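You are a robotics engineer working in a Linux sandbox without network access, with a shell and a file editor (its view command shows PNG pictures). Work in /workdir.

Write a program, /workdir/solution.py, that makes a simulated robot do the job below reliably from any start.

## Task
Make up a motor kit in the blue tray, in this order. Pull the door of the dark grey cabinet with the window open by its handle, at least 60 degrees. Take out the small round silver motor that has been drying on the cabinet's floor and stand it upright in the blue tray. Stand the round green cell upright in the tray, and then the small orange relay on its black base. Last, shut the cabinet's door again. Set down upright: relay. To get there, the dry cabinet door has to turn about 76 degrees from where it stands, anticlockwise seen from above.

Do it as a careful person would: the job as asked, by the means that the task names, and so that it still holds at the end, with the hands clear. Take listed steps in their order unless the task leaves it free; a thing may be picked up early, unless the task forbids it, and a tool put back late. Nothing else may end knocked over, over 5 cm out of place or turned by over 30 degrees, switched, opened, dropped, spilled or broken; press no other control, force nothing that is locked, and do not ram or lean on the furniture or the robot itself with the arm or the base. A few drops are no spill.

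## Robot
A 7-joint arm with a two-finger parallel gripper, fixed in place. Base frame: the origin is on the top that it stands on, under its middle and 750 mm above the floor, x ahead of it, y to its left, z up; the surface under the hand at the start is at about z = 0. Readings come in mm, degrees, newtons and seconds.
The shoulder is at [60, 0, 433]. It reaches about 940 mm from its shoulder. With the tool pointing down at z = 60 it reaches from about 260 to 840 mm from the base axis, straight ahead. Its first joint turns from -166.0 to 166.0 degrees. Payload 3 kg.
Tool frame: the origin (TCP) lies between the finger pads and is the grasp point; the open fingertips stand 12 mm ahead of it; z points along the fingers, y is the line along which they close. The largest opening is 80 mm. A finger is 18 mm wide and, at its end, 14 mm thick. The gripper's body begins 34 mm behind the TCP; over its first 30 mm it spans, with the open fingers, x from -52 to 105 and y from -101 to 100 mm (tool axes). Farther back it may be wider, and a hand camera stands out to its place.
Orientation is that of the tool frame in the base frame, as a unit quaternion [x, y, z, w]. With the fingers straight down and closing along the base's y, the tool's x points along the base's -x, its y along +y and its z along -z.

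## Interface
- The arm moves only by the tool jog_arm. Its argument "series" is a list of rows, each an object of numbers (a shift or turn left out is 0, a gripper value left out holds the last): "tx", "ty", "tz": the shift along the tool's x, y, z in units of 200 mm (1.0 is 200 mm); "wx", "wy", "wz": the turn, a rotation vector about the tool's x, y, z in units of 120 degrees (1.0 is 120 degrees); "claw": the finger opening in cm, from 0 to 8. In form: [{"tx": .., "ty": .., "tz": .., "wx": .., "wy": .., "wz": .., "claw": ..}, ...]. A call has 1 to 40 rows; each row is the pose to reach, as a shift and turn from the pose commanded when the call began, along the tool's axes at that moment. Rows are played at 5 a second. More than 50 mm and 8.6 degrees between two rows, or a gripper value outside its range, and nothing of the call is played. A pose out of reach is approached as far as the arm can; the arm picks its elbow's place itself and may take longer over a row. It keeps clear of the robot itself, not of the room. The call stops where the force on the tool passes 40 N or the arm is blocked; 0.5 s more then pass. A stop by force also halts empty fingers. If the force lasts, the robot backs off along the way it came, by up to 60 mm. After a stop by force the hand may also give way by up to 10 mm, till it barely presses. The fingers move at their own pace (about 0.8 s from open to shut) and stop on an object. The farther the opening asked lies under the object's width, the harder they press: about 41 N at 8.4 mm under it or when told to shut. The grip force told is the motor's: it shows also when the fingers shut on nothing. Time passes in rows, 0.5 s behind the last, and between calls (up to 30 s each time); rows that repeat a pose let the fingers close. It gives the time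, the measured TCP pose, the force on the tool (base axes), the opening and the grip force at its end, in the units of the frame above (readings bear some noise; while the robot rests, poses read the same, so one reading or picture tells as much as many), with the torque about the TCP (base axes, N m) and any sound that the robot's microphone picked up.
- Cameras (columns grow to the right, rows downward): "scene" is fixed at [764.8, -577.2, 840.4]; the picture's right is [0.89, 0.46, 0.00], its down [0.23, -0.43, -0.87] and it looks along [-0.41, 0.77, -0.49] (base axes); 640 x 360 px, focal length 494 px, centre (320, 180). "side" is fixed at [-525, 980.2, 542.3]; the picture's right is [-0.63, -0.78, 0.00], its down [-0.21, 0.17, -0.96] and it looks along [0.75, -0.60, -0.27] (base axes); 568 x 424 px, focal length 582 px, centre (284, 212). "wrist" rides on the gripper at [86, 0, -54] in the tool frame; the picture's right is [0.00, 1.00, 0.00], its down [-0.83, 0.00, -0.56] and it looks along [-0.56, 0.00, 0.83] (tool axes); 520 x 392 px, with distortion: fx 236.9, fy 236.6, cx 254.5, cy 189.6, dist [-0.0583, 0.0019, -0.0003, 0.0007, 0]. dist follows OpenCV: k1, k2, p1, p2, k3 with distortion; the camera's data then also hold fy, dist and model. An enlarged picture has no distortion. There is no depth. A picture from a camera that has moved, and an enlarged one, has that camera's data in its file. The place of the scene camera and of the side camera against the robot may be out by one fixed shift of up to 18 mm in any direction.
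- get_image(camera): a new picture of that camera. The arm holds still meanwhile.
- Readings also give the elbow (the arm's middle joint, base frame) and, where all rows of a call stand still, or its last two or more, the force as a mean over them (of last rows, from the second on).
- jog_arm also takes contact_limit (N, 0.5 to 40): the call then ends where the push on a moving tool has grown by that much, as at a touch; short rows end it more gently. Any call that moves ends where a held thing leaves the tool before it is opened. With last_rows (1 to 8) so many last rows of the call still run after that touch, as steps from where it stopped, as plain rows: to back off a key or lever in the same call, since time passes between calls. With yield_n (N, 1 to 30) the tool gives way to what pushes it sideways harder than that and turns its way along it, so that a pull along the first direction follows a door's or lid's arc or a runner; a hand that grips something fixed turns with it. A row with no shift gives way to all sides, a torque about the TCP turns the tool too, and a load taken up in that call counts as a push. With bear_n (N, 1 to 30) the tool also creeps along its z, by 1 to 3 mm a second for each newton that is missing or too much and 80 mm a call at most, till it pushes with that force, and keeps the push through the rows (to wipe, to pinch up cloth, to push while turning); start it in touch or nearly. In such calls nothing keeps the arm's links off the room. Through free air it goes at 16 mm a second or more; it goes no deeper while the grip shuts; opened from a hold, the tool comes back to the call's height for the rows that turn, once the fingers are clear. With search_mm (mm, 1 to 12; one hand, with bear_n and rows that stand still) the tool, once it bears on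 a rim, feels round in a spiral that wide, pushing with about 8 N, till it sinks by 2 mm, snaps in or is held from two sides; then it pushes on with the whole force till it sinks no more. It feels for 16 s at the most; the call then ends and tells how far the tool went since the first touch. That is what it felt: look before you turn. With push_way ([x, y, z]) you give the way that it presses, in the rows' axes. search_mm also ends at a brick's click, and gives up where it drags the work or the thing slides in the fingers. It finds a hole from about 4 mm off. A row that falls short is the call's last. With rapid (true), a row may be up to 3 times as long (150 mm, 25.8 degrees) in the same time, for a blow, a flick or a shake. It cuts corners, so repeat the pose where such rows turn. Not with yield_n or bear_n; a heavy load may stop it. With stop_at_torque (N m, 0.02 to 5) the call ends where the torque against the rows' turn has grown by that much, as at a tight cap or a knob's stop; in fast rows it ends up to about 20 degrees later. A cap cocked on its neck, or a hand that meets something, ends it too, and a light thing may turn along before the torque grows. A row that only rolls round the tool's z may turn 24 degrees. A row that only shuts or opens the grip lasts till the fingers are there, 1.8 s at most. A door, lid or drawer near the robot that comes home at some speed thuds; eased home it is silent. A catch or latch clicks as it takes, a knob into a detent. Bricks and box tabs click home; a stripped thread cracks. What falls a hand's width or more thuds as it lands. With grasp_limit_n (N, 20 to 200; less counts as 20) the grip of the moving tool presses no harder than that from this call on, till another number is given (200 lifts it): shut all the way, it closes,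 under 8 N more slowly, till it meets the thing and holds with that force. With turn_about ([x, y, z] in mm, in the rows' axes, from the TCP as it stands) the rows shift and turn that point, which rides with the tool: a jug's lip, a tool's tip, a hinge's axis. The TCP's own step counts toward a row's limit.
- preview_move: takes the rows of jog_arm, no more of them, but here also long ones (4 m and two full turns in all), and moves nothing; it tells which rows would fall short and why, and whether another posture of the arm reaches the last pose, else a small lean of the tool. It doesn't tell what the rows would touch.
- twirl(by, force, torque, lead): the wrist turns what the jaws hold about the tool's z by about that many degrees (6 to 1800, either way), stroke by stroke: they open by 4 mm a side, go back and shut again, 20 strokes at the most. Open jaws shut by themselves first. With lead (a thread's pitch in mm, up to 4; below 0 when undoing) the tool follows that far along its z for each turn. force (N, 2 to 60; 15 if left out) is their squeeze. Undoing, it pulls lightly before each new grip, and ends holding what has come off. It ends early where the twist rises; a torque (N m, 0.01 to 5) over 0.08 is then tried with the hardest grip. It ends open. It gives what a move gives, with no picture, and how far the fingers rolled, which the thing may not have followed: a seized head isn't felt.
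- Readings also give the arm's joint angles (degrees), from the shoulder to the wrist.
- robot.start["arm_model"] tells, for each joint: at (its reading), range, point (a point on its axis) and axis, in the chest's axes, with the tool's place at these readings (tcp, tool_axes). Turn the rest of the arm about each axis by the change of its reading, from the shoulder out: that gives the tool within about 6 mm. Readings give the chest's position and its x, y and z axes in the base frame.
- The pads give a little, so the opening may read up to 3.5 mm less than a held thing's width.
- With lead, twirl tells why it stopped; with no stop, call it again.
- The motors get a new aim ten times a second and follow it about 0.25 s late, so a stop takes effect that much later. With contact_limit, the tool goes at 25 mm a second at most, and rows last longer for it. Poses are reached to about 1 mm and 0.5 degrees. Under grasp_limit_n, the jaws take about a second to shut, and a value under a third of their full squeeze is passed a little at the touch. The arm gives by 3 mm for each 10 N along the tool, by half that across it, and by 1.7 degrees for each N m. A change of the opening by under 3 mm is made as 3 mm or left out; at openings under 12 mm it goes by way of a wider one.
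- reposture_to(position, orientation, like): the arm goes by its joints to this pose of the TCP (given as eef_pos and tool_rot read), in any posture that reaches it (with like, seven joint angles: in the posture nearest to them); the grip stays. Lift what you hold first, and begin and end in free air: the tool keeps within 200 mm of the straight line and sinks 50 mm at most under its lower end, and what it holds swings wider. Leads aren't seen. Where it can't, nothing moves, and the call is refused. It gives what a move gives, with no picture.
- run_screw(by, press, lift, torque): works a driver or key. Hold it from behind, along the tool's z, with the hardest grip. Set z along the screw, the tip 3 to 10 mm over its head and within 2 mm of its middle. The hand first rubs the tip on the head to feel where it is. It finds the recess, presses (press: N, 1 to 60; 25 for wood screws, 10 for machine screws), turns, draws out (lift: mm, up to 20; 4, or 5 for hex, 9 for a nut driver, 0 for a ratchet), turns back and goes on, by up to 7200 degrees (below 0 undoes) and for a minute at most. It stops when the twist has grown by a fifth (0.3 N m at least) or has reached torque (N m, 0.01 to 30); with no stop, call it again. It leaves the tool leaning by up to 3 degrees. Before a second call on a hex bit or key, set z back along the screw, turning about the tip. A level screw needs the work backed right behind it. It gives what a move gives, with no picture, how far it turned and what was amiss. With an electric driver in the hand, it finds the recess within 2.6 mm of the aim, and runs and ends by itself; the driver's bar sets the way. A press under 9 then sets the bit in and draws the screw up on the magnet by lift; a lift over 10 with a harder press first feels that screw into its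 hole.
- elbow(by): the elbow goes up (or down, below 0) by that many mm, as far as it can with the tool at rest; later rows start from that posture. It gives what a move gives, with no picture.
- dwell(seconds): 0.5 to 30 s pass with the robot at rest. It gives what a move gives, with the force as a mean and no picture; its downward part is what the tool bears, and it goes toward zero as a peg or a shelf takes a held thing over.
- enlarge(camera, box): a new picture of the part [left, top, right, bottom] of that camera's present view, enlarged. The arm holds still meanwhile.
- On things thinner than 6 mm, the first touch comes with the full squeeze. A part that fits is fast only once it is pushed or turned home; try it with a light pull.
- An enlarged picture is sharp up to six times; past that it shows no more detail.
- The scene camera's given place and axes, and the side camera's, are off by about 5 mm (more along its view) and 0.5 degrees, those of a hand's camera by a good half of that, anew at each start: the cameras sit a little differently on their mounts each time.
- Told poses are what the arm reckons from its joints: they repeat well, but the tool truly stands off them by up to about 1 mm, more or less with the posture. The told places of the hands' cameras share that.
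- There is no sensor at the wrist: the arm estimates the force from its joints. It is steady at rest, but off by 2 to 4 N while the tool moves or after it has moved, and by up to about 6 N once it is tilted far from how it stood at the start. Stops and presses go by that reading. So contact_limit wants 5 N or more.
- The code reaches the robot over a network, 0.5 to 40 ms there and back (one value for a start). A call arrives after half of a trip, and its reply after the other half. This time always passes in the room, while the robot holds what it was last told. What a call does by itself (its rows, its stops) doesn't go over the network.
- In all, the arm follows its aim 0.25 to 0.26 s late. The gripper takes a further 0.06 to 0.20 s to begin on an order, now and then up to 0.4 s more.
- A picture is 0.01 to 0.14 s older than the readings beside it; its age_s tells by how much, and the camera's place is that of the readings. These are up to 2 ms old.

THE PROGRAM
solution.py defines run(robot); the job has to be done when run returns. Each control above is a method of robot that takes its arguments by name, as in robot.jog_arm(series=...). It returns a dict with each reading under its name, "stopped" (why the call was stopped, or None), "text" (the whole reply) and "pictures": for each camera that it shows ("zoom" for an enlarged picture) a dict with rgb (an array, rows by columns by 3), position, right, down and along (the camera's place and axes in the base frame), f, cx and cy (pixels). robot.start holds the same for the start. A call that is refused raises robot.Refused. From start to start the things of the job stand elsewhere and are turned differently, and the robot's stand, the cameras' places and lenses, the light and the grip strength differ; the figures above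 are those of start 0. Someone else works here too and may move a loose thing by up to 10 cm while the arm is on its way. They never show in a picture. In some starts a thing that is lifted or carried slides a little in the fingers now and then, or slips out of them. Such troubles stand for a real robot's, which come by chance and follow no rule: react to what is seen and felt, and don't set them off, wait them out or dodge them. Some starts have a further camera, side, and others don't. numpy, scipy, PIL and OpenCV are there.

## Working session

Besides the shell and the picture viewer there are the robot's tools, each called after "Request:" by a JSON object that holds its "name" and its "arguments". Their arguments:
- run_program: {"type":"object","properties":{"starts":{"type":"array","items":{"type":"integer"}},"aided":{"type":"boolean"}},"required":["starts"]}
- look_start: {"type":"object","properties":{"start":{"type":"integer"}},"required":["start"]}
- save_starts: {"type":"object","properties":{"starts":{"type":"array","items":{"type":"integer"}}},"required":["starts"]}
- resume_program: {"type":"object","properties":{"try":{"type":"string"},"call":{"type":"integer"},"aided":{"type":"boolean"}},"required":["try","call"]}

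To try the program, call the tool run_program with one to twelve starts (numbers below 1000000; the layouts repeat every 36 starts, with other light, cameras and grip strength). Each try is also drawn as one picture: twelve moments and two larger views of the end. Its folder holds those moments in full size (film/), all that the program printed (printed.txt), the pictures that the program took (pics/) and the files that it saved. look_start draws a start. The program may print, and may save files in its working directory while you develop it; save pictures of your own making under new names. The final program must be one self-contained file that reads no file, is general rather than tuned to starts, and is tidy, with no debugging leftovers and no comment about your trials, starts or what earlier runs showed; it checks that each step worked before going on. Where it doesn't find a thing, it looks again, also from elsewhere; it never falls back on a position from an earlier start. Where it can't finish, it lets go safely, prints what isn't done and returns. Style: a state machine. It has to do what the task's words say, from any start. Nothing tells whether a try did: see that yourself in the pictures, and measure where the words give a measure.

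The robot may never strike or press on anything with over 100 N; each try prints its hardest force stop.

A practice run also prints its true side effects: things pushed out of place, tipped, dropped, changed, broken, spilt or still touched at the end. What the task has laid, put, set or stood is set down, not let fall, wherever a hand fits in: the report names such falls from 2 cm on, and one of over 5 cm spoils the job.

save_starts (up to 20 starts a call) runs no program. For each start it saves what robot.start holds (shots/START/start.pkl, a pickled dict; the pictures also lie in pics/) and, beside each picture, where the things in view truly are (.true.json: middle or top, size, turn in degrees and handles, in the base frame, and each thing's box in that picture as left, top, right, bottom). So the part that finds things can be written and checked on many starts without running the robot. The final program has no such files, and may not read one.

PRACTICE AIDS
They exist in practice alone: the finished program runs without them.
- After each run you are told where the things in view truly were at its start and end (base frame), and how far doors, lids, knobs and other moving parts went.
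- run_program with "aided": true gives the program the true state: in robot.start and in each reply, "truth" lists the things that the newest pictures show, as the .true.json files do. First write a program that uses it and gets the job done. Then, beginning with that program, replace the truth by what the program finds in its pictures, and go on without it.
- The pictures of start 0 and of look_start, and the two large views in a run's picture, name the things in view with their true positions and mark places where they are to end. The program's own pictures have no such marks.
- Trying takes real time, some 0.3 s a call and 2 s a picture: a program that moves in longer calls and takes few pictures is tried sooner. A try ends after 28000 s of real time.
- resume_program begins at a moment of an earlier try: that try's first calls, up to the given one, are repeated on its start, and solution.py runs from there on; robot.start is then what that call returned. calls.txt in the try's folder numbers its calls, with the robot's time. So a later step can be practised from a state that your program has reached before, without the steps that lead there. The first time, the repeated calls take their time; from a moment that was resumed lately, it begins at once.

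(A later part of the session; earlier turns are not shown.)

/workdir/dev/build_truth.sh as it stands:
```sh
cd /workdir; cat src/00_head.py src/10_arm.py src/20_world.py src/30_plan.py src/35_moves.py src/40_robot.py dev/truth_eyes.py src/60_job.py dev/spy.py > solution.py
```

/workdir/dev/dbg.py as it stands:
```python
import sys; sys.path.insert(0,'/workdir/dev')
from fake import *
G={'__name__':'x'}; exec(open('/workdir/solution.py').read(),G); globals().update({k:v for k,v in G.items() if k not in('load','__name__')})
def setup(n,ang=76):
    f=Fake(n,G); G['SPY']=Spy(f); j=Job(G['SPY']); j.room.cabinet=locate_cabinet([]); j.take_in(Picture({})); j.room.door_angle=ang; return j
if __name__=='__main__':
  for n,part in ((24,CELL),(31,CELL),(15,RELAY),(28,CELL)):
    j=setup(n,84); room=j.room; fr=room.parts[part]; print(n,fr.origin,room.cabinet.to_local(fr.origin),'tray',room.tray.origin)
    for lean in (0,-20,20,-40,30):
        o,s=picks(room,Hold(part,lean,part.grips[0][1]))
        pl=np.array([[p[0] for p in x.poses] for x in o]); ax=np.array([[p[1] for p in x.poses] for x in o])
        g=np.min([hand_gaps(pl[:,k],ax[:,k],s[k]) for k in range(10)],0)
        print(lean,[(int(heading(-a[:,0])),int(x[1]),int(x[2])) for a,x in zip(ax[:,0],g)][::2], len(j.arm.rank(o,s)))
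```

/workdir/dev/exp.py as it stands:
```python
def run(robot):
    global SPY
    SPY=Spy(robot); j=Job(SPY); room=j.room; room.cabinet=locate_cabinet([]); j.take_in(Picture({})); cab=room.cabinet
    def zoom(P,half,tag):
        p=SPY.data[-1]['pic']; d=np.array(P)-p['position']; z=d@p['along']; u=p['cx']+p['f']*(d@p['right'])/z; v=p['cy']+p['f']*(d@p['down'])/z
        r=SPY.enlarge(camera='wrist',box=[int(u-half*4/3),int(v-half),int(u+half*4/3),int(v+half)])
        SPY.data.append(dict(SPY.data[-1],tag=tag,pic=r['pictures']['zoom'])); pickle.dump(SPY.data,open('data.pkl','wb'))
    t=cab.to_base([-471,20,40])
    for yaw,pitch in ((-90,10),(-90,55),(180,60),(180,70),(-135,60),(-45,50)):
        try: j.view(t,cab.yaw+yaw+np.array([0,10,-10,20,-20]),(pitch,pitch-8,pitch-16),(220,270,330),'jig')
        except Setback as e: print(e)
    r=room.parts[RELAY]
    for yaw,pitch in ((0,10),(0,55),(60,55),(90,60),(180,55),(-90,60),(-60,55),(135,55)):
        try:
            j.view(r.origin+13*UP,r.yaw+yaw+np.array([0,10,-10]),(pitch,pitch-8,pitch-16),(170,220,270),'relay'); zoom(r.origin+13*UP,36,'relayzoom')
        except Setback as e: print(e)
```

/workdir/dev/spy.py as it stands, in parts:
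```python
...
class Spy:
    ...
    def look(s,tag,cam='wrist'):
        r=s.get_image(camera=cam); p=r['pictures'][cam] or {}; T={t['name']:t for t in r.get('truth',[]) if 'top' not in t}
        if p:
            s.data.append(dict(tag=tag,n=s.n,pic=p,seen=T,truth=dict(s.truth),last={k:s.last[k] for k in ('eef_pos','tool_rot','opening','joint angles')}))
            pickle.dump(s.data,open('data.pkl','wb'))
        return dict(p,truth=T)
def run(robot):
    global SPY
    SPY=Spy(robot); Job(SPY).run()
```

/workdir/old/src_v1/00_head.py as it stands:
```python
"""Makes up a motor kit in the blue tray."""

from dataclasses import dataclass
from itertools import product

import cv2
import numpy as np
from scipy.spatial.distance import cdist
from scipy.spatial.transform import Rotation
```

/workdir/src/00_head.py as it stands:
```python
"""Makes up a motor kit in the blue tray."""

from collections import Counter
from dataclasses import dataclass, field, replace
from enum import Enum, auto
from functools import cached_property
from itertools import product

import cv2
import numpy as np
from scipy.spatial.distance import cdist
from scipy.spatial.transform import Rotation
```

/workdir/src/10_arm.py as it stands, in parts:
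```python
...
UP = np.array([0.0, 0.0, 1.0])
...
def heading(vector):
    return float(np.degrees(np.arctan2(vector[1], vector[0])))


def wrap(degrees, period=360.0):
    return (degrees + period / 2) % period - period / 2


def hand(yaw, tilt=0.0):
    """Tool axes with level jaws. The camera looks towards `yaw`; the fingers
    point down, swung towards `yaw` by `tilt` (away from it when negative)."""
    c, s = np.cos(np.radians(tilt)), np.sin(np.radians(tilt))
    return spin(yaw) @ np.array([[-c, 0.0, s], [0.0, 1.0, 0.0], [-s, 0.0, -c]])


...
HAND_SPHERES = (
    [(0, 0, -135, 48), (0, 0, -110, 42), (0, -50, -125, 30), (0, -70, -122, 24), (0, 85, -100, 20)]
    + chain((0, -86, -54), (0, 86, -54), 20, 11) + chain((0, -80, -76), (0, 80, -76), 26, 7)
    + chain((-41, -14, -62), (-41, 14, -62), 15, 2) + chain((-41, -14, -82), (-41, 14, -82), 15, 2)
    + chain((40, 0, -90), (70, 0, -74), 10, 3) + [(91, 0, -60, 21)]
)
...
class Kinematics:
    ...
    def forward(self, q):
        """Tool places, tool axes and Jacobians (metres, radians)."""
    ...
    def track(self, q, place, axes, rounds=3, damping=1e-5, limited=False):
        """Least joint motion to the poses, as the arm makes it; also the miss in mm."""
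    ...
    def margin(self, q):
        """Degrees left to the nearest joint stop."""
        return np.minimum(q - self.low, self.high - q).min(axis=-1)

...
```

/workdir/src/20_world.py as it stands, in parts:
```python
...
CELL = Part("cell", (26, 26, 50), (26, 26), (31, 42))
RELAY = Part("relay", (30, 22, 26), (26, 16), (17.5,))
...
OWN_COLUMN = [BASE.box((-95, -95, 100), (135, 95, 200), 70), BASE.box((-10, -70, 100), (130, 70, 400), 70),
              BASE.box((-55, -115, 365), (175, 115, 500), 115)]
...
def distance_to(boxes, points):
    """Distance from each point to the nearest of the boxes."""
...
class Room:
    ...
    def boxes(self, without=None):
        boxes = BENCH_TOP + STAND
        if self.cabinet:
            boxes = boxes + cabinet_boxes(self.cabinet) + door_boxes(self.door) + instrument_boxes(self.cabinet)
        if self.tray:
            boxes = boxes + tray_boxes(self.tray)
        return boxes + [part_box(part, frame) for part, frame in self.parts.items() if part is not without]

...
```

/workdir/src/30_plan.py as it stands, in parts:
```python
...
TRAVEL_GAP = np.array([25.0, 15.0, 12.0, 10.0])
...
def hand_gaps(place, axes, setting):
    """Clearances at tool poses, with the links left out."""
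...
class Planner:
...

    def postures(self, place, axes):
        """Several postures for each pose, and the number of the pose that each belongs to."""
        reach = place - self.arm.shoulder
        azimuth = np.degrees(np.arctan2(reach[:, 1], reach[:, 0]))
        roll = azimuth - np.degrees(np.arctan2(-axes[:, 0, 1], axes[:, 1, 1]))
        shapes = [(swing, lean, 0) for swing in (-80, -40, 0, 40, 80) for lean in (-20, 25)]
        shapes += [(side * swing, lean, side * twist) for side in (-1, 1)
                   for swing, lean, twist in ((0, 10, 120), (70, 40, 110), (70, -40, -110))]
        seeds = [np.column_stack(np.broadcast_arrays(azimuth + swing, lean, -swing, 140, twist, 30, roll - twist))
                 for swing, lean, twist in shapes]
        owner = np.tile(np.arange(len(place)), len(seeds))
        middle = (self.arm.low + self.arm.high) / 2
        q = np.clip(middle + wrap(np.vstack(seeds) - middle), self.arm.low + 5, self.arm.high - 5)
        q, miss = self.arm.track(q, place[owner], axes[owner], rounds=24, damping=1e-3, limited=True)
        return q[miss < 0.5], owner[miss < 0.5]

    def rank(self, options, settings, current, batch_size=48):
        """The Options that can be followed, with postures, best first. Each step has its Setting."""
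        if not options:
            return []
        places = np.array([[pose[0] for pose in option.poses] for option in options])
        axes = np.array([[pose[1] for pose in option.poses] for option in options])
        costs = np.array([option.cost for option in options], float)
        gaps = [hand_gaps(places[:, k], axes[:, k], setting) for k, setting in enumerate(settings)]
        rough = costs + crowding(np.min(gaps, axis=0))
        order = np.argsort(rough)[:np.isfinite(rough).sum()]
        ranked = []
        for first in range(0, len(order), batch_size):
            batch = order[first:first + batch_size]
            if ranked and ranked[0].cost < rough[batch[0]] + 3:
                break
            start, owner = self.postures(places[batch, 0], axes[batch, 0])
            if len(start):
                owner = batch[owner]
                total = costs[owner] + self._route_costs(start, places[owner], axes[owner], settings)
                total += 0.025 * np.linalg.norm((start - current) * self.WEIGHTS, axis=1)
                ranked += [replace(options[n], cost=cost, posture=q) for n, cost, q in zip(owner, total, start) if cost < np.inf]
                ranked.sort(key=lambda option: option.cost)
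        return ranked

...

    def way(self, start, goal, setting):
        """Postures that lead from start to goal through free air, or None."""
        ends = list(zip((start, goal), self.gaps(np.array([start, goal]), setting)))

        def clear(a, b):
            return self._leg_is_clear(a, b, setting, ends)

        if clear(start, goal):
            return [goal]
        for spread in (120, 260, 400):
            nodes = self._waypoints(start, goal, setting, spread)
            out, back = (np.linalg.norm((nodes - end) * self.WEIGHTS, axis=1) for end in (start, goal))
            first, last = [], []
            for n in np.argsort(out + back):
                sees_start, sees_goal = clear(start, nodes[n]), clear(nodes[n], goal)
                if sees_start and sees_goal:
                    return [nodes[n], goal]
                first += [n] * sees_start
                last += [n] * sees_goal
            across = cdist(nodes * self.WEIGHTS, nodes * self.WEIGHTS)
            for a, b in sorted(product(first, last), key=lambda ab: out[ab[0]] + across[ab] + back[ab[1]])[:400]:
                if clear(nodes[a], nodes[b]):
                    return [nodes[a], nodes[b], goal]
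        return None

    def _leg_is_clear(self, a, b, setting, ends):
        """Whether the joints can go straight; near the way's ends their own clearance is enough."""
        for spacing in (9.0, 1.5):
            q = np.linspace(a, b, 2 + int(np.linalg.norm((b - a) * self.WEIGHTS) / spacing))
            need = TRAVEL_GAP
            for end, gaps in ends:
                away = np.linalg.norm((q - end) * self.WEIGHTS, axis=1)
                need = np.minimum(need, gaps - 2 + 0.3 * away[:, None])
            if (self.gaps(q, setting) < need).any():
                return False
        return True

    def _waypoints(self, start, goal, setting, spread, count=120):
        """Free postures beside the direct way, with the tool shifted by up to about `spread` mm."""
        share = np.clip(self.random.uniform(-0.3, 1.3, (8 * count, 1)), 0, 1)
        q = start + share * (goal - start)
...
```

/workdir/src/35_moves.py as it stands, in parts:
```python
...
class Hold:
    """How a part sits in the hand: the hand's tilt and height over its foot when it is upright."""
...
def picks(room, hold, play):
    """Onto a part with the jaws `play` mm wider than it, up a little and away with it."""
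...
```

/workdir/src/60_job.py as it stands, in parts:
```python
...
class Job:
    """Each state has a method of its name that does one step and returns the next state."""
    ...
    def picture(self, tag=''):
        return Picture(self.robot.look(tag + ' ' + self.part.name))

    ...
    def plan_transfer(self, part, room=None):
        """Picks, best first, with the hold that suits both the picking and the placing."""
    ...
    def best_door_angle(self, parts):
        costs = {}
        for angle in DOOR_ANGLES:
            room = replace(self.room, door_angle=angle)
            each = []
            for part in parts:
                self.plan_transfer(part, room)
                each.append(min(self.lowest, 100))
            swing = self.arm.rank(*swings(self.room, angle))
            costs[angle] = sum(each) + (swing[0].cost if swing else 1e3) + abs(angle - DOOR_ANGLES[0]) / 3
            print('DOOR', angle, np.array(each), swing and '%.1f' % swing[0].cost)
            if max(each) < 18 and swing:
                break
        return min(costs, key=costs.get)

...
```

```bash
cd /workdir && python3 - <<'EOF'
p='/workdir/src/30_plan.py'; s=open(p).read()
a=s.index('    def way('); b=s.index('    def _leg_is_clear')
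s=s[:a]+'''    def way(self, start, goal, setting):
        """Postures that lead from start to goal through free air, or None."""
        ends = list(zip((start, goal), self.gaps(np.array([start, goal]), setting)))

        def clear(a, b):
            return self._leg_is_clear(a, b, setting, ends)

        if clear(start, goal):
            return [goal]
        for spread, count in ((150, 150), (450, 600)):
            corners = self._search(np.vstack([start, goal, self._waypoints(setting, ends, spread, count)]), clear)
            if corners is not None:
                way = [start]
                while len(corners):
                    far = next(k for k in reversed(range(len(corners))) if k == 0 or clear(way[-1], corners[k]))
                    way.append(corners[far])
                    corners = corners[far + 1:]
                return way[1:]
        return None

    def _search(self, nodes, clear, neighbours=14):
        """The shortest clear chain of nodes from the first to the second. Legs are checked when they come up."""
        lengths = cdist(nodes * self.WEIGHTS, nodes * self.WEIGHTS)
        near = lengths.argsort(axis=1).argsort(axis=1) <= neighbours
        near[:2] = True
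        lengths = np.where(near | near.T, lengths ** 1.3, 0)
        graph, checked = csr_matrix(lengths), set()
        for _ in range(500):
            towards = dijkstra(graph, indices=1, return_predecessors=True)[1]
            if towards[0] < 0:
                break
            chain = [0]
            while chain[-1] != 1:
                chain.append(towards[chain[-1]])
            for a, b in zip(chain, chain[1:]):
                if (a, b) not in checked and not clear(nodes[a], nodes[b]):
                    graph[a, b] = graph[b, a] = np.inf
                    break
                checked.add((a, b))
            else:
                return nodes[chain[1:]]
        return None

'''+s[b:]
a=s.index('    def _leg_is_clear')
s=s[:a]+'''    def _is_free(self, q, setting, ends):
        """Which postures keep the clearance for travel; near the way's ends their own is enough."""
        need = TRAVEL_GAP
        for end, gaps in ends:
            need = np.minimum(need, gaps - 2 + 0.3 * np.linalg.norm((q - end) * self.WEIGHTS, axis=1, keepdims=True))
        return (self.gaps(q, setting) >= need).all(axis=1)

    def _leg_is_clear(self, a, b, setting, ends):
        length = np.linalg.norm((b - a) * self.WEIGHTS)
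        return all(self._is_free(np.linspace(a, b, 3 + int(length / spacing)), setting, ends).all() for spacing in (9.0, 1.5))

    def _waypoints(self, setting, ends, spread, count):
        """Free postures beside the direct way, with the tool shifted by up to about `spread` mm."""
        (start, _), (goal, _) = ends
        share = np.clip(self.random.uniform(-0.4, 1.4, (5 * count, 1)), 0, 1)
        scale = self.random.uniform(0.05, 1, (len(share), 1))
        q = start + share * (goal - start)
        place, axes, _ = self.arm.forward(q)
        place += spread * scale * self.random.normal([0, 0, 0.6], 0.5, place.shape)
        q, _ = self.arm.track(q, place, axes, rounds=6, damping=1e-2, limited=True)
        q += spread / 20 * scale * self.random.normal(size=q.shape)
        return q[self._is_free(q, setting, ends) & (self.arm.margin(q) > 4)][:count]


'''
open(p,'w').write(s)
p='/workdir/src/00_head.py'; s=open(p).read()
s=s.replace("from scipy.spatial.distance","from scipy.sparse import csr_matrix\nfrom scipy.sparse.csgraph import dijkstra\nfrom scipy.spatial.distance")
open(p,'w').write(s)
p='/workdir/dev/dbg.py'; s=open(p).read()
s=s.replace("((24,CELL),(31,CELL),(15,RELAY),(28,CELL))","((15,RELAY),(4,RELAY))").replace("o,s=picks(room,Hold(part,lean,part.grips[0][1]))","o,s=picks(room,Hold(part,lean,17.5,16),24)").replace("[::2]","").replace("(0,-20,20,-40,30)","(0,-10,10,-20,20,-30,-40,30,-50)").replace("print(n,fr.origin,","print(n,fr.origin,fr.yaw,")
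open(p,'w').write(s)
EOF
sh dev/build_truth.sh; OMP_NUM_THREADS=1 python3 dev/dbg.py &
OMP_NUM_THREADS=1 python3 dev/fake.py 16 28 31 9 17 23 | sed 's/SWING ([^)]*)/SW/g; s/PLACE/PL/g; s/PICK //g; s/ 3\.\]/]/g; s/  */ /g'; wait
```

```text
15 [ 103. -192.    0.] 64.0 [-461.   159.8    0. ] tray [ 291. -172.    0.]
0 [(64, -7, 5), (74, -4, 5), (84, -3, 5), (93, -2, 5), (-146, -37, 5), (-136, -29, 5), (-126, -19, 5), (-116, -21, 5), (-106, -35, 5), (-96, -41, 5), (-86, -41, 5), (33, -37, 5), (44, -29, 5), (54, -19, 5)] 0
-10 [(64, -18, 4), (74, -17, 4), (84, -17, 4), (93, -17, 4), (-146, -32, 4), (-136, -21, 4), (-126, -14, 4), (-116, -26, 4), (-106, -29, 4), (-96, -29, 4), (-86, -29, 4), (33, -41, 4), (44, -34, 4), (54, -29, 4)] 0
10 [(64, -10, 4), (74, -7, 4), (84, -9, 4), (93, -4, 4), (-146, -41, 4), (-136, -34, 4), (-126, -29, 4), (-116, -18, 4), (-106, -33, 4), (-96, -38, 4), (-86, -38, 4), (33, -32, 4), (44, -21, 4), (54, -17, 4)] 0
-20 [(64, -30, 0), (74, -29, 3), (84, -29, 4), (93, -29, 4), (-146, -26, 4), (-136, -15, 4), (-126, -16, 4), (-116, -16, 4), (-106, -16, 4), (-96, -16, 4), (-86, -16, 4), (33, -40, -2), (44, -40, -2), (54, -38, 0)] 0
20 [(64, -11, 4), (74, -6, 4), (84, -10, 4), (93, -3, 4), (-146, -40, -2), (-136, -40, -2), (-126, -38, 0), (-116, -30, 0), (-106, -30, 3), (-96, -38, 4), (-86, -38, 4), (33, -26, 4), (44, -23, 4), (54, -23, 4)] 0
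-30 [(64, -41, -11), (74, -35, -8), (84, -36, -8), (93, -46, -8), (-146, -22, 4), (-136, -9, 4), (-126, -1, 4), (-116, -10, 4), (-106, -12, 4), (-96, -8, 4), (-86, -13, 4), (33, -43, -9), (44, -43, -11), (54, -43, -11)] 0
-40 [(64, -57, -22), (74, -51, -20), (84, -54, -18), (93, -72, -18), (-146, -17, 4), (-136, -9, 4), (-126, -9, 4), (-116, -13, 4), (-106, -17, 4), (-96, -25, 4), (-86, -22, 4), (33, -47, -18), (44, -47, -20), (54, -47, -22)] 0
30 [(64, -19, 4), (74, -4, 4), (84, -7, 4), (93, -2, 4), (-146, -43, -9), (-136, -43, -11), (-126, -43, -11), (-116, -41, -11), (-106, -38, -8), (-96, -37, -8), (-86, -46, -8), (33, -22, 4), (44, -22, 4), (54, -22, 4)] 0
-50 [(64, -49, -31), (74, -54, -31), (84, -62, -31), (93, -89, -31), (-146, -16, 4), (-136, -14, 3), (-126, -21, 3), (-116, -15, 4), (-106, -22, 4), (-96, -44, 4), (-86, -37, 4), (33, -47, -20), (44, -47, -25), (53, -47, -31)] 0
4 [232. 115.   0.] 81.0 [-438.  338.    0.] tray [491. -20.   0.]
0 [(81, -16, 5), (91, -16, 5), (101, -15, 5), (110, -11, 5), (-129, 0, 5), (-119, -6, 5), (-109, -12, 5), (-99, -16, 5), (-89, -16, 5), (-79, -15, 5), (-69, -11, 5), (50, 0, 5), (61, -6, 5), (71, -12, 5)] 0
-10 [(81, -14, 4), (91, -17, 4), (101, -18, 4), (110, -16, 4), (-129, -7, 4), (-119, -13, 4), (-109, -16, 4), (-99, -18, 4), (-89, -16, 4), (-79, -13, 4), (-69, -7, 4), (50, 8, 4), (61, -1, 4), (71, -9, 4)] 2
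10 [(81, -18, 4), (91, -16, 4), (101, -13, 4), (110, -7, 4), (-129, 8, 4), (-119, -1, 4), (-109, -9, 4), (-99, -14, 4), (-89, -17, 4), (-79, -18, 4), (-69, -16, 4), (50, -7, 4), (61, -13, 4), (71, -16, 4)] 2
-20 [(81, -13, 4), (91, -17, 4), (101, -20, 4), (110, -21, 4), (-129, -15, 4), (-119, -19, 4), (-109, -21, 4), (-99, -20, 4), (-89, -16, 4), (-79, -11, 4), (-69, -4, 4), (50, 13, 4), (61, 2, 4), (71, -6, 4)] 16
20 [(81, -20, 4), (91, -16, 4), (101, -11, 4), (110, -4, 4), (-129, 13, 4), (-119, 2, 4), (-109, -6, 4), (-99, -13, 4), (-89, -17, 4), (-79, -20, 4), (-69, -21, 4), (50, -15, 4), (61, -19, 4), (71, -21, 4)] 10
-30 [(81, -11, 4), (91, -17, 4), (101, -23, 4), (110, -25, 4), (-129, -23, 4), (-119, -25, 4), (-109, -25, 4), (-99, -22, 4), (-89, -16, 4), (-79, -10, 4), (-69, -1, 4), (50, 19, 4), (61, 6, 4), (71, -3, 4)] 29
-40 [(81, -10, 4), (91, -18, 4), (101, -27, 4), (110, -33, 4), (-129, -45, 4), (-119, -45, 4), (-109, -33, 4), (-99, -26, 4), (-89, -16, 4), (-79, -8, 4), (-69, 1, 4), (50, 23, 4), (61, 10, 4), (71, -1, 4)] 30
30 [(81, -22, 4), (91, -16, 4), (101, -10, 4), (110, -1, 4), (-129, 2, 4), (-119, 2, 4), (-109, -3, 4), (-99, -11, 4), (-89, -17, 4), (-79, -23, 4), (-69, -25, 4), (50, -23, 4), (61, -25, 4), (71, -25, 4)] 0
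-50 [(81, -9, 4), (91, -18, 4), (101, -30, 4), (110, -38, 4), (-129, -65, 0), (-119, -59, 4), (-109, -41, 4), (-99, -30, 4), (-89, -16, 4), (-79, -7, 4), (-69, 3, 4), (50, 10, 4), (61, 10, 4), (71, 1, 4)] 30
16 26s 41 DOOR 76 [18.4 7. ] 5.1 | DOOR 84 [100. 6.4] 5.4 | DOOR 68 [11.4 7. ] 4.7 | SW 4.7 | motor 30 24 24.0 5.9 | PL [-23. 0. ] 5.9 | cell -10 31 24.0 5.6 | PL [ -0. -30. ] 10.2 | relay 0 17.5 24.0 4.8 | PL [46. 0. ] 5.9 | SW 4.9 V ['1.8', '1.6', '1.7', '4.6', '3.8', '1.2', '1.4']
28 25s 44 DOOR 76 [15.6 12.4] 6.5 | SW 6.5 | motor 30 24 24.0 5.6 | PL [-23. 0. ] 11.3 | cell -20 42 24.0 13.0 | PL [23. 30. ] 7.2 | relay 10 17.5 24.0 11.0 | PL [ 23. -30. ] 3.2 | SW 5.6 V ['1.5', '1.1', '1.8', '6.2', '4.9', '3.2', '1.8']
31 21s 44 DOOR 76 [16.5 7.6] 6.8 | SW 6.8 | motor 30 24 24.0 6.5 | PL [46. 0. ] 7.1 | cell 10 31 24.0 10.3 | PL [23. 30. ] 8.1 | relay 0 17.5 24.0 11.8 | PL [-23. 0. ] 1.4 | SW 6.1 V ['1.9', '2.1', '1.7', '7.4', '3.4', '0.5', '0.8']
9 20s 33 DOOR 76 [12.1 6.5] 5.5 | SW 5.5 | motor 30 24 24.0 5.7 | PL [23. 0. ] 5.6 | cell -10 42 24.0 11.0 | PL [46. 30. ] 6.2 | relay 0 17.5 24.0 5.2 | PL [-23. -0. ] 1.8 | SW 5.1 V ['1.3', '1.0', '1.8', '7.1', '3.8', '0.6', '1.8']
17 19s 46 DOOR 76 [14.5 6.6] 5.6 | SW 5.6 | motor 30 24 24.0 5.9 | PL [-23. 30. ] 4.5 | cell 10 31 24.0 8.8 | PL [-23. -30. ] 8.4 | relay 0 17.5 24.0 4.9 | PL [23. -0. ] 1.8 | SW 4.9 V ['1.3', '1.1', '1.6', '9.3', '4.3', '0.7', '1.3']
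23 32s 42 DOOR 76 [34.4 10.7] 8.9 | DOOR 84 [100. 10.7] 11.1 | DOOR 68 [11.8 11.2] 8.7 | SW 8.7 | motor 30 24 24.0 7.0 | PL [23. -0. ] 8.0 | cell -10 31 24.0 5.7 | PL [-0. 30. ] 10.0 | relay 10 17.5 24.0 10.1 | PL [-23. 0. ] 5.8 | SW 7.8 V ['1.8', '2.2', '1.8', '7.7', '3.1', '1.0', '1.8']
```

```bash
cd /workdir && cat > dev/dbg2.py <<'EOF'
from dbg import *
j=setup(15,84); room=j.room; print(room.parts.pop(CELL).origin); P=j.arm.planner; K=j.arm.kinematics; print(K.low,K.high)
for lean in (0,-10,10,-20,20,-30,30,-40,-50):
    o,s=picks(room,Hold(RELAY,lean,17.5,16),24)
    pl=np.array([[p[0] for p in x.poses] for x in o]); ax=np.array([[p[1] for p in x.poses] for x in o])
    g=np.min([hand_gaps(pl[:,k],ax[:,k],s[k]) for k in range(10)],0)
    print(lean,[(int(heading(-a[:,0])),int(x[1]),int(x[2])) for a,x in zip(ax[:,0],g) if x[1]>0], len(j.arm.rank(o,s)))
    for i in np.where(g[:,1]>4)[0]:
        q,own=P.postures(pl[i:i+1,3],ax[i:i+1,3])
        if len(q):
            gg=P.gaps(q,s[3]); b=np.argsort(-gg[:,0])[:2]; print('    ',int(heading(-ax[i,0][:,0])),len(q),[(q[k].round(),gg[k,0].round(),K.margin(q[k]).round()) for k in b])
EOF
cd dev && OMP_NUM_THREADS=1 python3 dbg2.py
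```

```text
[  92. -274.    0.]
[-164.  -99. -164.    6. -164.  -33. -209.] [164.  99. 164. 174. 164. 179. 119.]
0 [] 0
-10 [] 0
10 [(74, 6, 4), (84, 8, 4), (93, 8, 4)] 0
     74 12 [(array([ -97.,   46.,   17.,  168.,   20.,  -24., -177.]), np.float64(15.0), np.float64(6.0)), (array([ -98.,   45.,    3.,  146., -146.,    0.,  -23.]), np.float64(14.0), np.float64(18.0))]
     84 13 [(array([-100.,   47.,   23.,  166.,   35.,  -25., -198.]), np.float64(18.0), np.float64(8.0)), (array([ -92.,   45.,   13.,  168.,   18.,  -23., -182.]), np.float64(15.0), np.float64(6.0))]
     93 14 [(array([-10.,  51., -33., 157., 114.,  37., 112.]), np.float64(63.0), np.float64(7.0)), (array([ -89.,   44.,   13.,  168.,   21.,  -22., -192.]), np.float64(16.0), np.float64(6.0))]
-20 [] 0
20 [(74, 6, 4), (84, 2, 4), (93, 4, 4)] 0
     74 10 [(array([ -96.,   41.,    3.,  165.,  -21.,   -6., -147.]), np.float64(27.0), np.float64(9.0)), (array([ -96.,   40.,    5.,  165.,  -16.,   -6., -151.]), np.float64(27.0), np.float64(9.0))]
     93 12 [(array([ -83.,   39.,    7.,  164.,   18.,   -4., -188.]), np.float64(23.0), np.float64(10.0)), (array([ -82.,   40.,    9.,  163.,   33.,   -3., -200.]), np.float64(23.0), np.float64(9.0))]
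-30 [] 0
30 [] 0
-40 [] 0
-50 [] 0
```

```bash
cd /workdir/dev && cat >> dbg2.py <<'EOF'
print('---')
H=np.array(HAND_SPHERES,float)
for lean,yaw in ((0,-96),(0,-116),(-10,-96),(-20,-96),(-30,-116)):
    R=hand(yaw,lean); p=room.parts[RELAY].origin+17.5*UP
    for nm,pp in (('grasp',p),('pre',p-70*R[:,2])):
        c=pp+H[:,:3]@R.T; B=room.boxes(RELAY)+OWN_COLUMN
        d=np.array([distance_to([b],c)-H[:,3] for b in B]); i,k=np.unravel_index(d.argmin(),d.shape); print(lean,yaw,nm,d.min().round(),B[i],H[k],c[k])
o,s=picks(room,Hold(RELAY,10,17.5,16),24)
pl=np.array([[p[0] for p in x.poses] for x in o]); ax=np.array([[p[1] for p in x.poses] for x in o])
q,own=P.postures(pl[2:3,0],ax[2:3,0]); print(q.round())
for k in range(10):
    q,m=K.track(q,pl[2,k],ax[2,k]); print(k,K.margin(q).round(),P.gaps(q,s[k])[:,0].round())
EOF
OMP_NUM_THREADS=1 python3 dbg2.py | sed -n '/---/,$p'
```

```text
---
0 -96 grasp -42.0 [-33.5  38.5  79.  176.5 176.5  22.    0.    0. ] [ 91.   0. -60.  21.] [ 112.5 -101.5   77.5]
0 -96 pre -1.0 [ 20.   0. 150. 115.  95.  50.   0.  70.] [ 91.   0. -60.  21.] [ 112.5 -101.5  147.5]
0 -116 grasp -21.0 [-33.5  38.5  79.  176.5 176.5  22.    0.    0. ] [ 91.   0. -60.  21.] [ 142.9 -110.2   77.5]
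0 -116 pre 24.0 [-33.5  38.5  79.  176.5 176.5  22.    0.    0. ] [  0. -86. -54.  20.] [  25.7 -154.3  141.5]
-10 -96 grasp -30.0 [-33.5  38.5  79.  176.5 176.5  22.    0.    0. ] [ 91.   0. -60.  21.] [ 111.3 -113.2   92.4]
-10 -96 pre 19.0 [ 20.   0. 150. 115.  95.  50.   0.  70.] [ 91.   0. -60.  21.] [ 110.  -125.3  161.3]
-20 -96 grasp -17.0 [-33.5  38.5  79.  176.5 176.5  22.    0.    0. ] [ 91.   0. -60.  21.] [ 109.8 -127.4  105. ]
-20 -96 pre 34.0 [ 203.4 -491.2  250.5    9.5  181.5  150.5   39.     0. ] [   0.    0. -135.   48.] [  95.7 -261.7  210.1]
-30 -116 grasp -4.0 [-33.5  38.5  79.  176.5 176.5  22.    0.    0. ] [ 91.   0. -60.  21.] [ 124.4 -148.1  115. ]
-30 -116 pre 23.0 [ 203.4 -491.2  250.5    9.5  181.5  150.5   39.     0. ] [   0.    0. -135.   48.] [  58.1 -284.1  195. ]
[[ -81.   24.  -15.  171.  -56.   -8. -124.]
 [ -95.   24.   26.  172.   52.   -8. -205.]
 [ -95.   25.   26.  171.   54.   -8. -207.]
 [ -71.   30.  -26.  160. -102.  -13.  -78.]
 [-157.   37.   44.  166.  -97.   28. -101.]
 [  17.  -41. -132.  166.  -98.   34. -102.]]
0 [ 3.  2.  2. 14.  7.  8.] [ 1. 40. 42. 37.  9.  8.]
1 [ 5.  2.  0. 18. 10. 11.] [-3. 54. 54. 51. 19. 16.]
2 [ 7.  2. -0. 20. 12. 14.] [-7. 33. 30. 48. 20. 17.]
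3 [ 6.  2.  0. 23. 13. 16.] [-11.  13.  12.  41.   2.   0.]
4 [ 6.  2.  0. 23. 13. 16.] [-11.  17.  16.  41.   5.   3.]
5 [ 7.  2.  0. 22. 13. 15.] [-11.  22.  20.  42.   7.   5.]
6 [ 7.  2.  0. 22. 13. 15.] [-11.  24.  22.  43.  10.   8.]
7 [ 6.  2. -0. 19. 12. 12.] [-10.  42.  40.  49.  17.  14.]
8 [ 4.  2. -1. 16. 10. 10.] [-8. 49. 52. 52. 14. 12.]
9 [ 3.  2. -1. 11.  7.  7.] [-6. 36. 39. 21.  4.  4.]
```

```bash
cd /workdir/dev && cat > dbg2.py <<'EOF'
from dbg import *
j=setup(15,84); room=j.room; print(room.parts.pop(CELL).origin); P=j.arm.planner; K=j.arm.kinematics
H=np.array(HAND_SPHERES,float)
for lean,yaw in ((0,84),(0,64),(10,84),(20,84)):
    R=hand(yaw,lean); p=room.parts[RELAY].origin+17.5*UP
    for nm,pp in (('grasp',p),('pre',p-70*R[:,2]),('away',p+42*UP-30*R[:,2])):
        c=pp+H[:,:3]@R.T; B=room.boxes(RELAY)+OWN_COLUMN
        d=np.array([distance_to([b],c)-H[:,3] for b in B]); i,k=np.unravel_index(d.argmin(),d.shape); print(lean,yaw,nm,d.min().round(),B[i],H[k],c[k])
o,s=picks(room,Hold(RELAY,10,17.5,16),24)
pl=np.array([[p[0] for p in x.poses] for x in o]); ax=np.array([[p[1] for p in x.poses] for x in o])
q,own=P.postures(pl[2:3,0],ax[2:3,0]); print(q.round())
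for k in range(10):
    q0=q; q,m=K.track(q,pl[2,k],ax[2,k]); print(k,m,np.abs(q-q0).max(1),P.gaps(q,s[k])[3].round(),q[3].round())
EOF
OMP_NUM_THREADS=1 python3 dbg2.py
```

```text
[  92. -274.    0.]
0 84 grasp -3.0 [-33.5  38.5  79.  176.5 176.5  22.    0.    0. ] [-41.  14. -62.  15.] [  93.4 -149.8   79.5]
0 84 pre 35.0 [-33.5  38.5  79.  176.5 176.5  22.    0.    0. ] [-41.  14. -62.  15.] [  93.4 -149.8  149.5]
0 84 away 37.0 [-33.5  38.5  79.  176.5 176.5  22.    0.    0. ] [-41.  14. -62.  15.] [  93.4 -149.8  151.5]
0 64 grasp -7.0 [-33.5  38.5  79.  176.5 176.5  22.    0.    0. ] [  0.  80. -76.  26.] [  31.1 -156.9   93.5]
0 64 pre 24.0 [-33.5  38.5  79.  176.5 176.5  22.    0.    0. ] [  0.  86. -54.  20.] [  25.7 -154.3  141.5]
0 64 away 26.0 [-33.5  38.5  79.  176.5 176.5  22.    0.    0. ] [  0.  86. -54.  20.] [  25.7 -154.3  143.5]
10 84 grasp 8.0 [-33.5  38.5  79.  176.5 176.5  22.    0.    0. ] [-41.  14. -62.  15.] [  92.2 -161.1   85.7]
10 84 pre 20.0 [ 203.4 -491.2  250.5    9.5  181.5  150.5   39.     0. ] [ 91.   0. -60.  21.] [  91.3 -303.6  129.7]
10 84 away 27.0 [ 203.4 -491.2  250.5    9.5  181.5  150.5   39.     0. ] [ 91.   0. -60.  21.] [  92.  -296.7  132.3]
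20 84 grasp 12.0 [  14.8 -267.5   62.    34.    14.     5.   -45.     0. ] [  0.  80. -76.  26.] [  20.7 -209.5   88.9]
20 84 pre 3.0 [ 203.4 -491.2  250.5    9.5  181.5  150.5   39.     0. ] [ 91.   0. -60.  21.] [  89.4 -321.3  108.5]
20 84 away 16.0 [ 203.4 -491.2  250.5    9.5  181.5  150.5   39.     0. ] [ 91.   0. -60.  21.] [  90.8 -307.7  112.9]
[[ -81.   24.  -15.  171.  -56.   -8. -124.]
 [ -95.   24.   26.  172.   52.   -8. -205.]
 [ -95.   25.   26.  171.   54.   -8. -207.]
 [ -71.   30.  -26.  160. -102.  -13.  -78.]
 [-157.   37.   44.  166.  -97.   28. -101.]
 [  17.  -41. -132.  166.  -98.   34. -102.]]
0 [0. 0. 0. 0. 0. 0.] [0. 0. 0. 0. 0. 0.] [  37.   20.   52. 1000.] [ -71.   30.  -26.  160. -102.  -13.  -78.]
1 [0.  0.  0.  0.3 0.  0. ] [10.5  9.3  9.6 24.4  7.3  6.7] [  51.   24.   48. 1000.] [ -95.   33.   -4.  156. -113.   -2.  -70.]
2 [0. 0. 0. 0. 0. 0.] [8.  8.2 8.3 9.1 5.9 5.6] [  48.   13.   28. 1000.] [-104.   38.    4.  154. -120.    4.  -65.]
3 [0. 0. 0. 0. 0. 0.] [7.  7.2 7.2 5.4 5.2 4.8] [  41.    8.    5. 1000.] [-109.   44.    7.  151. -124.    7.  -62.]
4 [0. 0. 0. 0. 0. 0.] [1.1 1.1 1.1 0.9 0.9 0.8] [  41.    8.    9. 1000.] [-108.   43.    7.  151. -124.    7.  -62.]
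5 [0. 0. 0. 0. 0. 0.] [1.1 1.1 1.1 0.9 0.9 0.8] [  42.    8.   13. 1000.] [-108.   42.    6.  152. -123.    6.  -63.]
6 [0. 0. 0. 0. 0. 0.] [1.1 1.1 1.1 0.9 0.9 0.8] [  43.    8.   17. 1000.] [-107.   41.    6.  152. -123.    6.  -63.]
7 [0. 0. 0. 0. 0. 0.] [6.1 6.3 6.3 4.8 4.7 4.4] [  49.   15.   36. 1000.] [-103.   36.    3.  155. -118.    3.  -67.]
8 [0. 0. 0. 0. 0. 0.] [6.9 7.1 7.2 7.1 5.1 4.8] [  52.   28.   45. 1000.] [ -96.   31.   -4.  158. -111.   -2.  -72.]
9 [0.  0.  0.  0.5 0.  0. ] [ 8.7  8.   8.3 22.9  6.3  5.7] [  21.   26.   47. 1000.] [-73.  28. -25. 163. -97. -11. -84.]
```

```bash
cd /workdir && python3 - <<'EOF'
p='/workdir/src/30_plan.py'; s=open(p).read()
a=s.index('    def postures('); b=s.index('    def rank(')
s=s[:a]+'''    def postures(self, place, axes, count=900):
        """Postures for the poses, from `count` scattered guesses, and the number of the pose of each."""
        owner = np.arange(count) % len(place)
        reach = place[owner] - self.arm.shoulder
        azimuth = np.degrees(np.arctan2(reach[:, 1], reach[:, 0]))
        roll = azimuth - np.degrees(np.arctan2(-axes[owner, 0, 1], axes[owner, 1, 1]))
        swing, lean, twist = self.random.normal([0, 10, 0], [45, 25, 70], (count, 3)).T
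        seeds = np.column_stack(np.broadcast_arrays(azimuth + swing, lean, -swing, 140, twist, 30, roll - twist))
        middle = (self.arm.low + self.arm.high) / 2
        q = np.clip(middle + wrap(seeds - middle), self.arm.low + 5, self.arm.high - 5)
        q, miss = self.arm.track(q, place[owner], axes[owner], rounds=20, damping=1e-3, limited=True)
        return q[miss < 0.5], owner[miss < 0.5]

'''+s[b:]
s=s.replace("batch_size=48","batch_size=36")
open(p,'w').write(s)
p='/workdir/src/60_job.py'; s=open(p).read()
s=s.replace('''            room = replace(self.room, door_angle=angle)
            each = []
            for part in parts:
                self.plan_transfer(part, room)
''','''            room = replace(self.room, door_angle=angle, parts=dict(self.room.parts))
            each = []
            for part in parts:
                self.plan_transfer(part, room)
                del room.parts[part]
''')
open(p,'w').write(s)
EOF
sh dev/build_truth.sh
(OMP_NUM_THREADS=1 python3 dev/fake.py 15 4 24 27 0 & OMP_NUM_THREADS=1 python3 dev/fake.py 16 28 31 29 23; wait) | sed 's/SWING ([^)]*)/SW/g; s/PLACE/PL/g; s/PICK //g; s/ 3\.\]/]/g; s/  */ /g'
```

```text
16 26s 45 DOOR 76 [15.8 7. ] 5.1 | SW 5.1 | motor 30 24 24.0 5.9 | PL [-23. 0. ] 5.9 | cell 0 31 24.0 7.2 | PL [ -0. -30. ] 10.8 | relay 0 17.5 24.0 4.8 | PL [46. 0. ] 5.9 | SW 5.0 V ['1.8', '1.5', '1.6', '7.6', '3.5', '1.3', '1.4']
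15 56s 48 DOOR 76 [17.5 21.2] 6.8 | DOOR 84 [ 8. 21.2] 7.1 | DOOR 68 [15. 19.8] 6.5 | DOOR 88 [ 7.8 20.2] 7.3 | DOOR 64 [14.1 20.2] 5.1 | SW 7.1 | motor 30 24 24.0 6.8 | PL [-23. -30. ] 4.3 | cell 10 31 24.0 7.3 | PL [-46. 0. ] 7.7 | relay 10 17.5 24.0 20.7 | PL [23. 0. ] 1.9 | SW 6.7 V ['1.8', '2.3', '1.6', '8.5', '6.2', '3.9', '1.0']
28 36s 40 DOOR 76 [14.1 12.2] 6.5 | SW 6.5 | motor 30 24 24.0 5.8 | PL [ 23. -30. ] 10.4 | cell 0 42 24.0 13.7 | PL [46. -0. ] 14.5 | relay 10 17.5 24.0 10.6 | PL [-23. 0. ] 3.8 | SW 5.6 V ['1.5', '1.3', '1.7', '5.8', '4.9', '3.2', '1.3']
31 31s 46 DOOR 76 [15.6 7.6] 6.7 | SW 6.7 | motor 30 24 24.0 6.4 | PL [46. 0. ] 7.1 | cell 10 31 24.0 9.6 | PL [23. 30. ] 8.2 | relay 0 17.5 24.0 11.9 | PL [-23. 0. ] 1.3 | SW 6.1 V ['1.8', '2.1', '1.7', '10.9', '3.3', '0.5', '0.8']
4 67s 38 DOOR 76 [ 4.8 21.1] 8.6 | DOOR 84 [ 4.7 21.1] 9.6 | DOOR 68 [ 5.8 21.1] 8.6 | DOOR 88 [ 4.6 21.1] 9.5 | DOOR 64 [ 7.8 21.2] 6.1 | SW 8.6 | motor 30 24 24.0 7.1 | PL [-23. -30. ] 7.3 | cell 0 31 24.0 0.9 | PL [-23. 30. ] 7.0 | relay 10 17.5 24.0 20.0 | PL [23. 0. ] 3.4 | SW 8.2 V ['2.1', '2.8', '1.8', '1.5', '5.5', '1.4', '0.8']
29 31s 30 DOOR 76 [ 7. 17.2] 5.4 | SW 5.4 | motor 30 24 24.0 5.7 | PL [-23. 0. ] 7.5 | cell 10 31 24.0 2.1 | PL [ 23. -30. ] 6.7 | relay -10 17.5 24.0 13.4 | PL [23. 30. ] 3.9 | SW 5.1 V ['1.3', '1.1', '2.2', '0.8', '5.6', '3.4', '1.5']
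24 51s 38 DOOR 76 [100. 6.3] 8.6 | DOOR 84 [27.4 6.4] 10.3 | DOOR 68 [100. 16.7] 8.6 | DOOR 88 [15.3 6.2] 9.4 | SW 10.4 | motor 30 24 24.0 7.2 | PL [46. 0. ] 3.9 | cell -50 31 24.0 12.7 | PL [-46. -0. ] 7.8 | relay 0 17.5 24.0 4.7 | PL [0. 0.] 2.5 | SW 9.3 V ['1.8', '2.7', '1.7', '11.5', '4.7', '0.7', '1.0']
23 66s 49 DOOR 76 [26.5 10.7] 8.7 | DOOR 84 [100. 10.7] 9.5 | DOOR 68 [10.8 11. ] 8.7 | SW 8.7 | motor 30 24 24.0 6.6 | PL [23. -0. ] 8.0 | cell -10 31 24.0 5.9 | PL [-0. 30. ] 10.2 | relay 10 17.5 24.0 9.9 | PL [-23. 0. ] 5.9 | SW 7.7 V ['1.7', '2.2', '1.9', '8.0', '3.1', '1.0', '1.0']
27 22s 32 DOOR 76 [6.5 6.2] 13.2 | SW 13.1 | motor 30 24 24.0 8.8 | PL [23. -0. ] 6.2 | cell 0 31 24.0 0.7 | PL [ -0. -30. ] 9.2 | relay -10 17.5 24.0 6.2 | PL [-23. 30. ] 2.6 | SW 13.3 V ['2.1', '4.8', '1.9', '7.6', '2.9', '0.8', '0.8']
0 38s 32 DOOR 76 [ 8. 17.5] 8.8 | SW 8.8 | motor 30 24 24.0 6.5 | PL [46. 0. ] 10.6 | cell 0 31 24.0 0.7 | PL [ 23. -30. ] 12.2 | relay 10 17.5 24.0 15.6 | PL [-23. -0. ] 3.5 | SW 7.9 V ['1.7', '2.2', '1.9', '2.1', '6.6', '2.8', '0.7']
```

```bash
cd /workdir && python3 - <<'EOF'
p='/workdir/dev/spy.py'; s=open(p).read()
s=s.replace("    SPY=Spy(robot); Job(SPY).run()","""    SPY=Spy(robot); j=Job(SPY)
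    try: j.run()
    except Setback as e:
        print('SETBACK',e)
        if not hasattr(robot,'held'):
            j.picture('setback'); SPY.dwell(seconds=2); j.picture('setback2'); SPY.look('setback','scene')
        else: raise""")
open(p,'w').write(s)
EOF
sh dev/build_truth.sh
```

```text
(no output)
```

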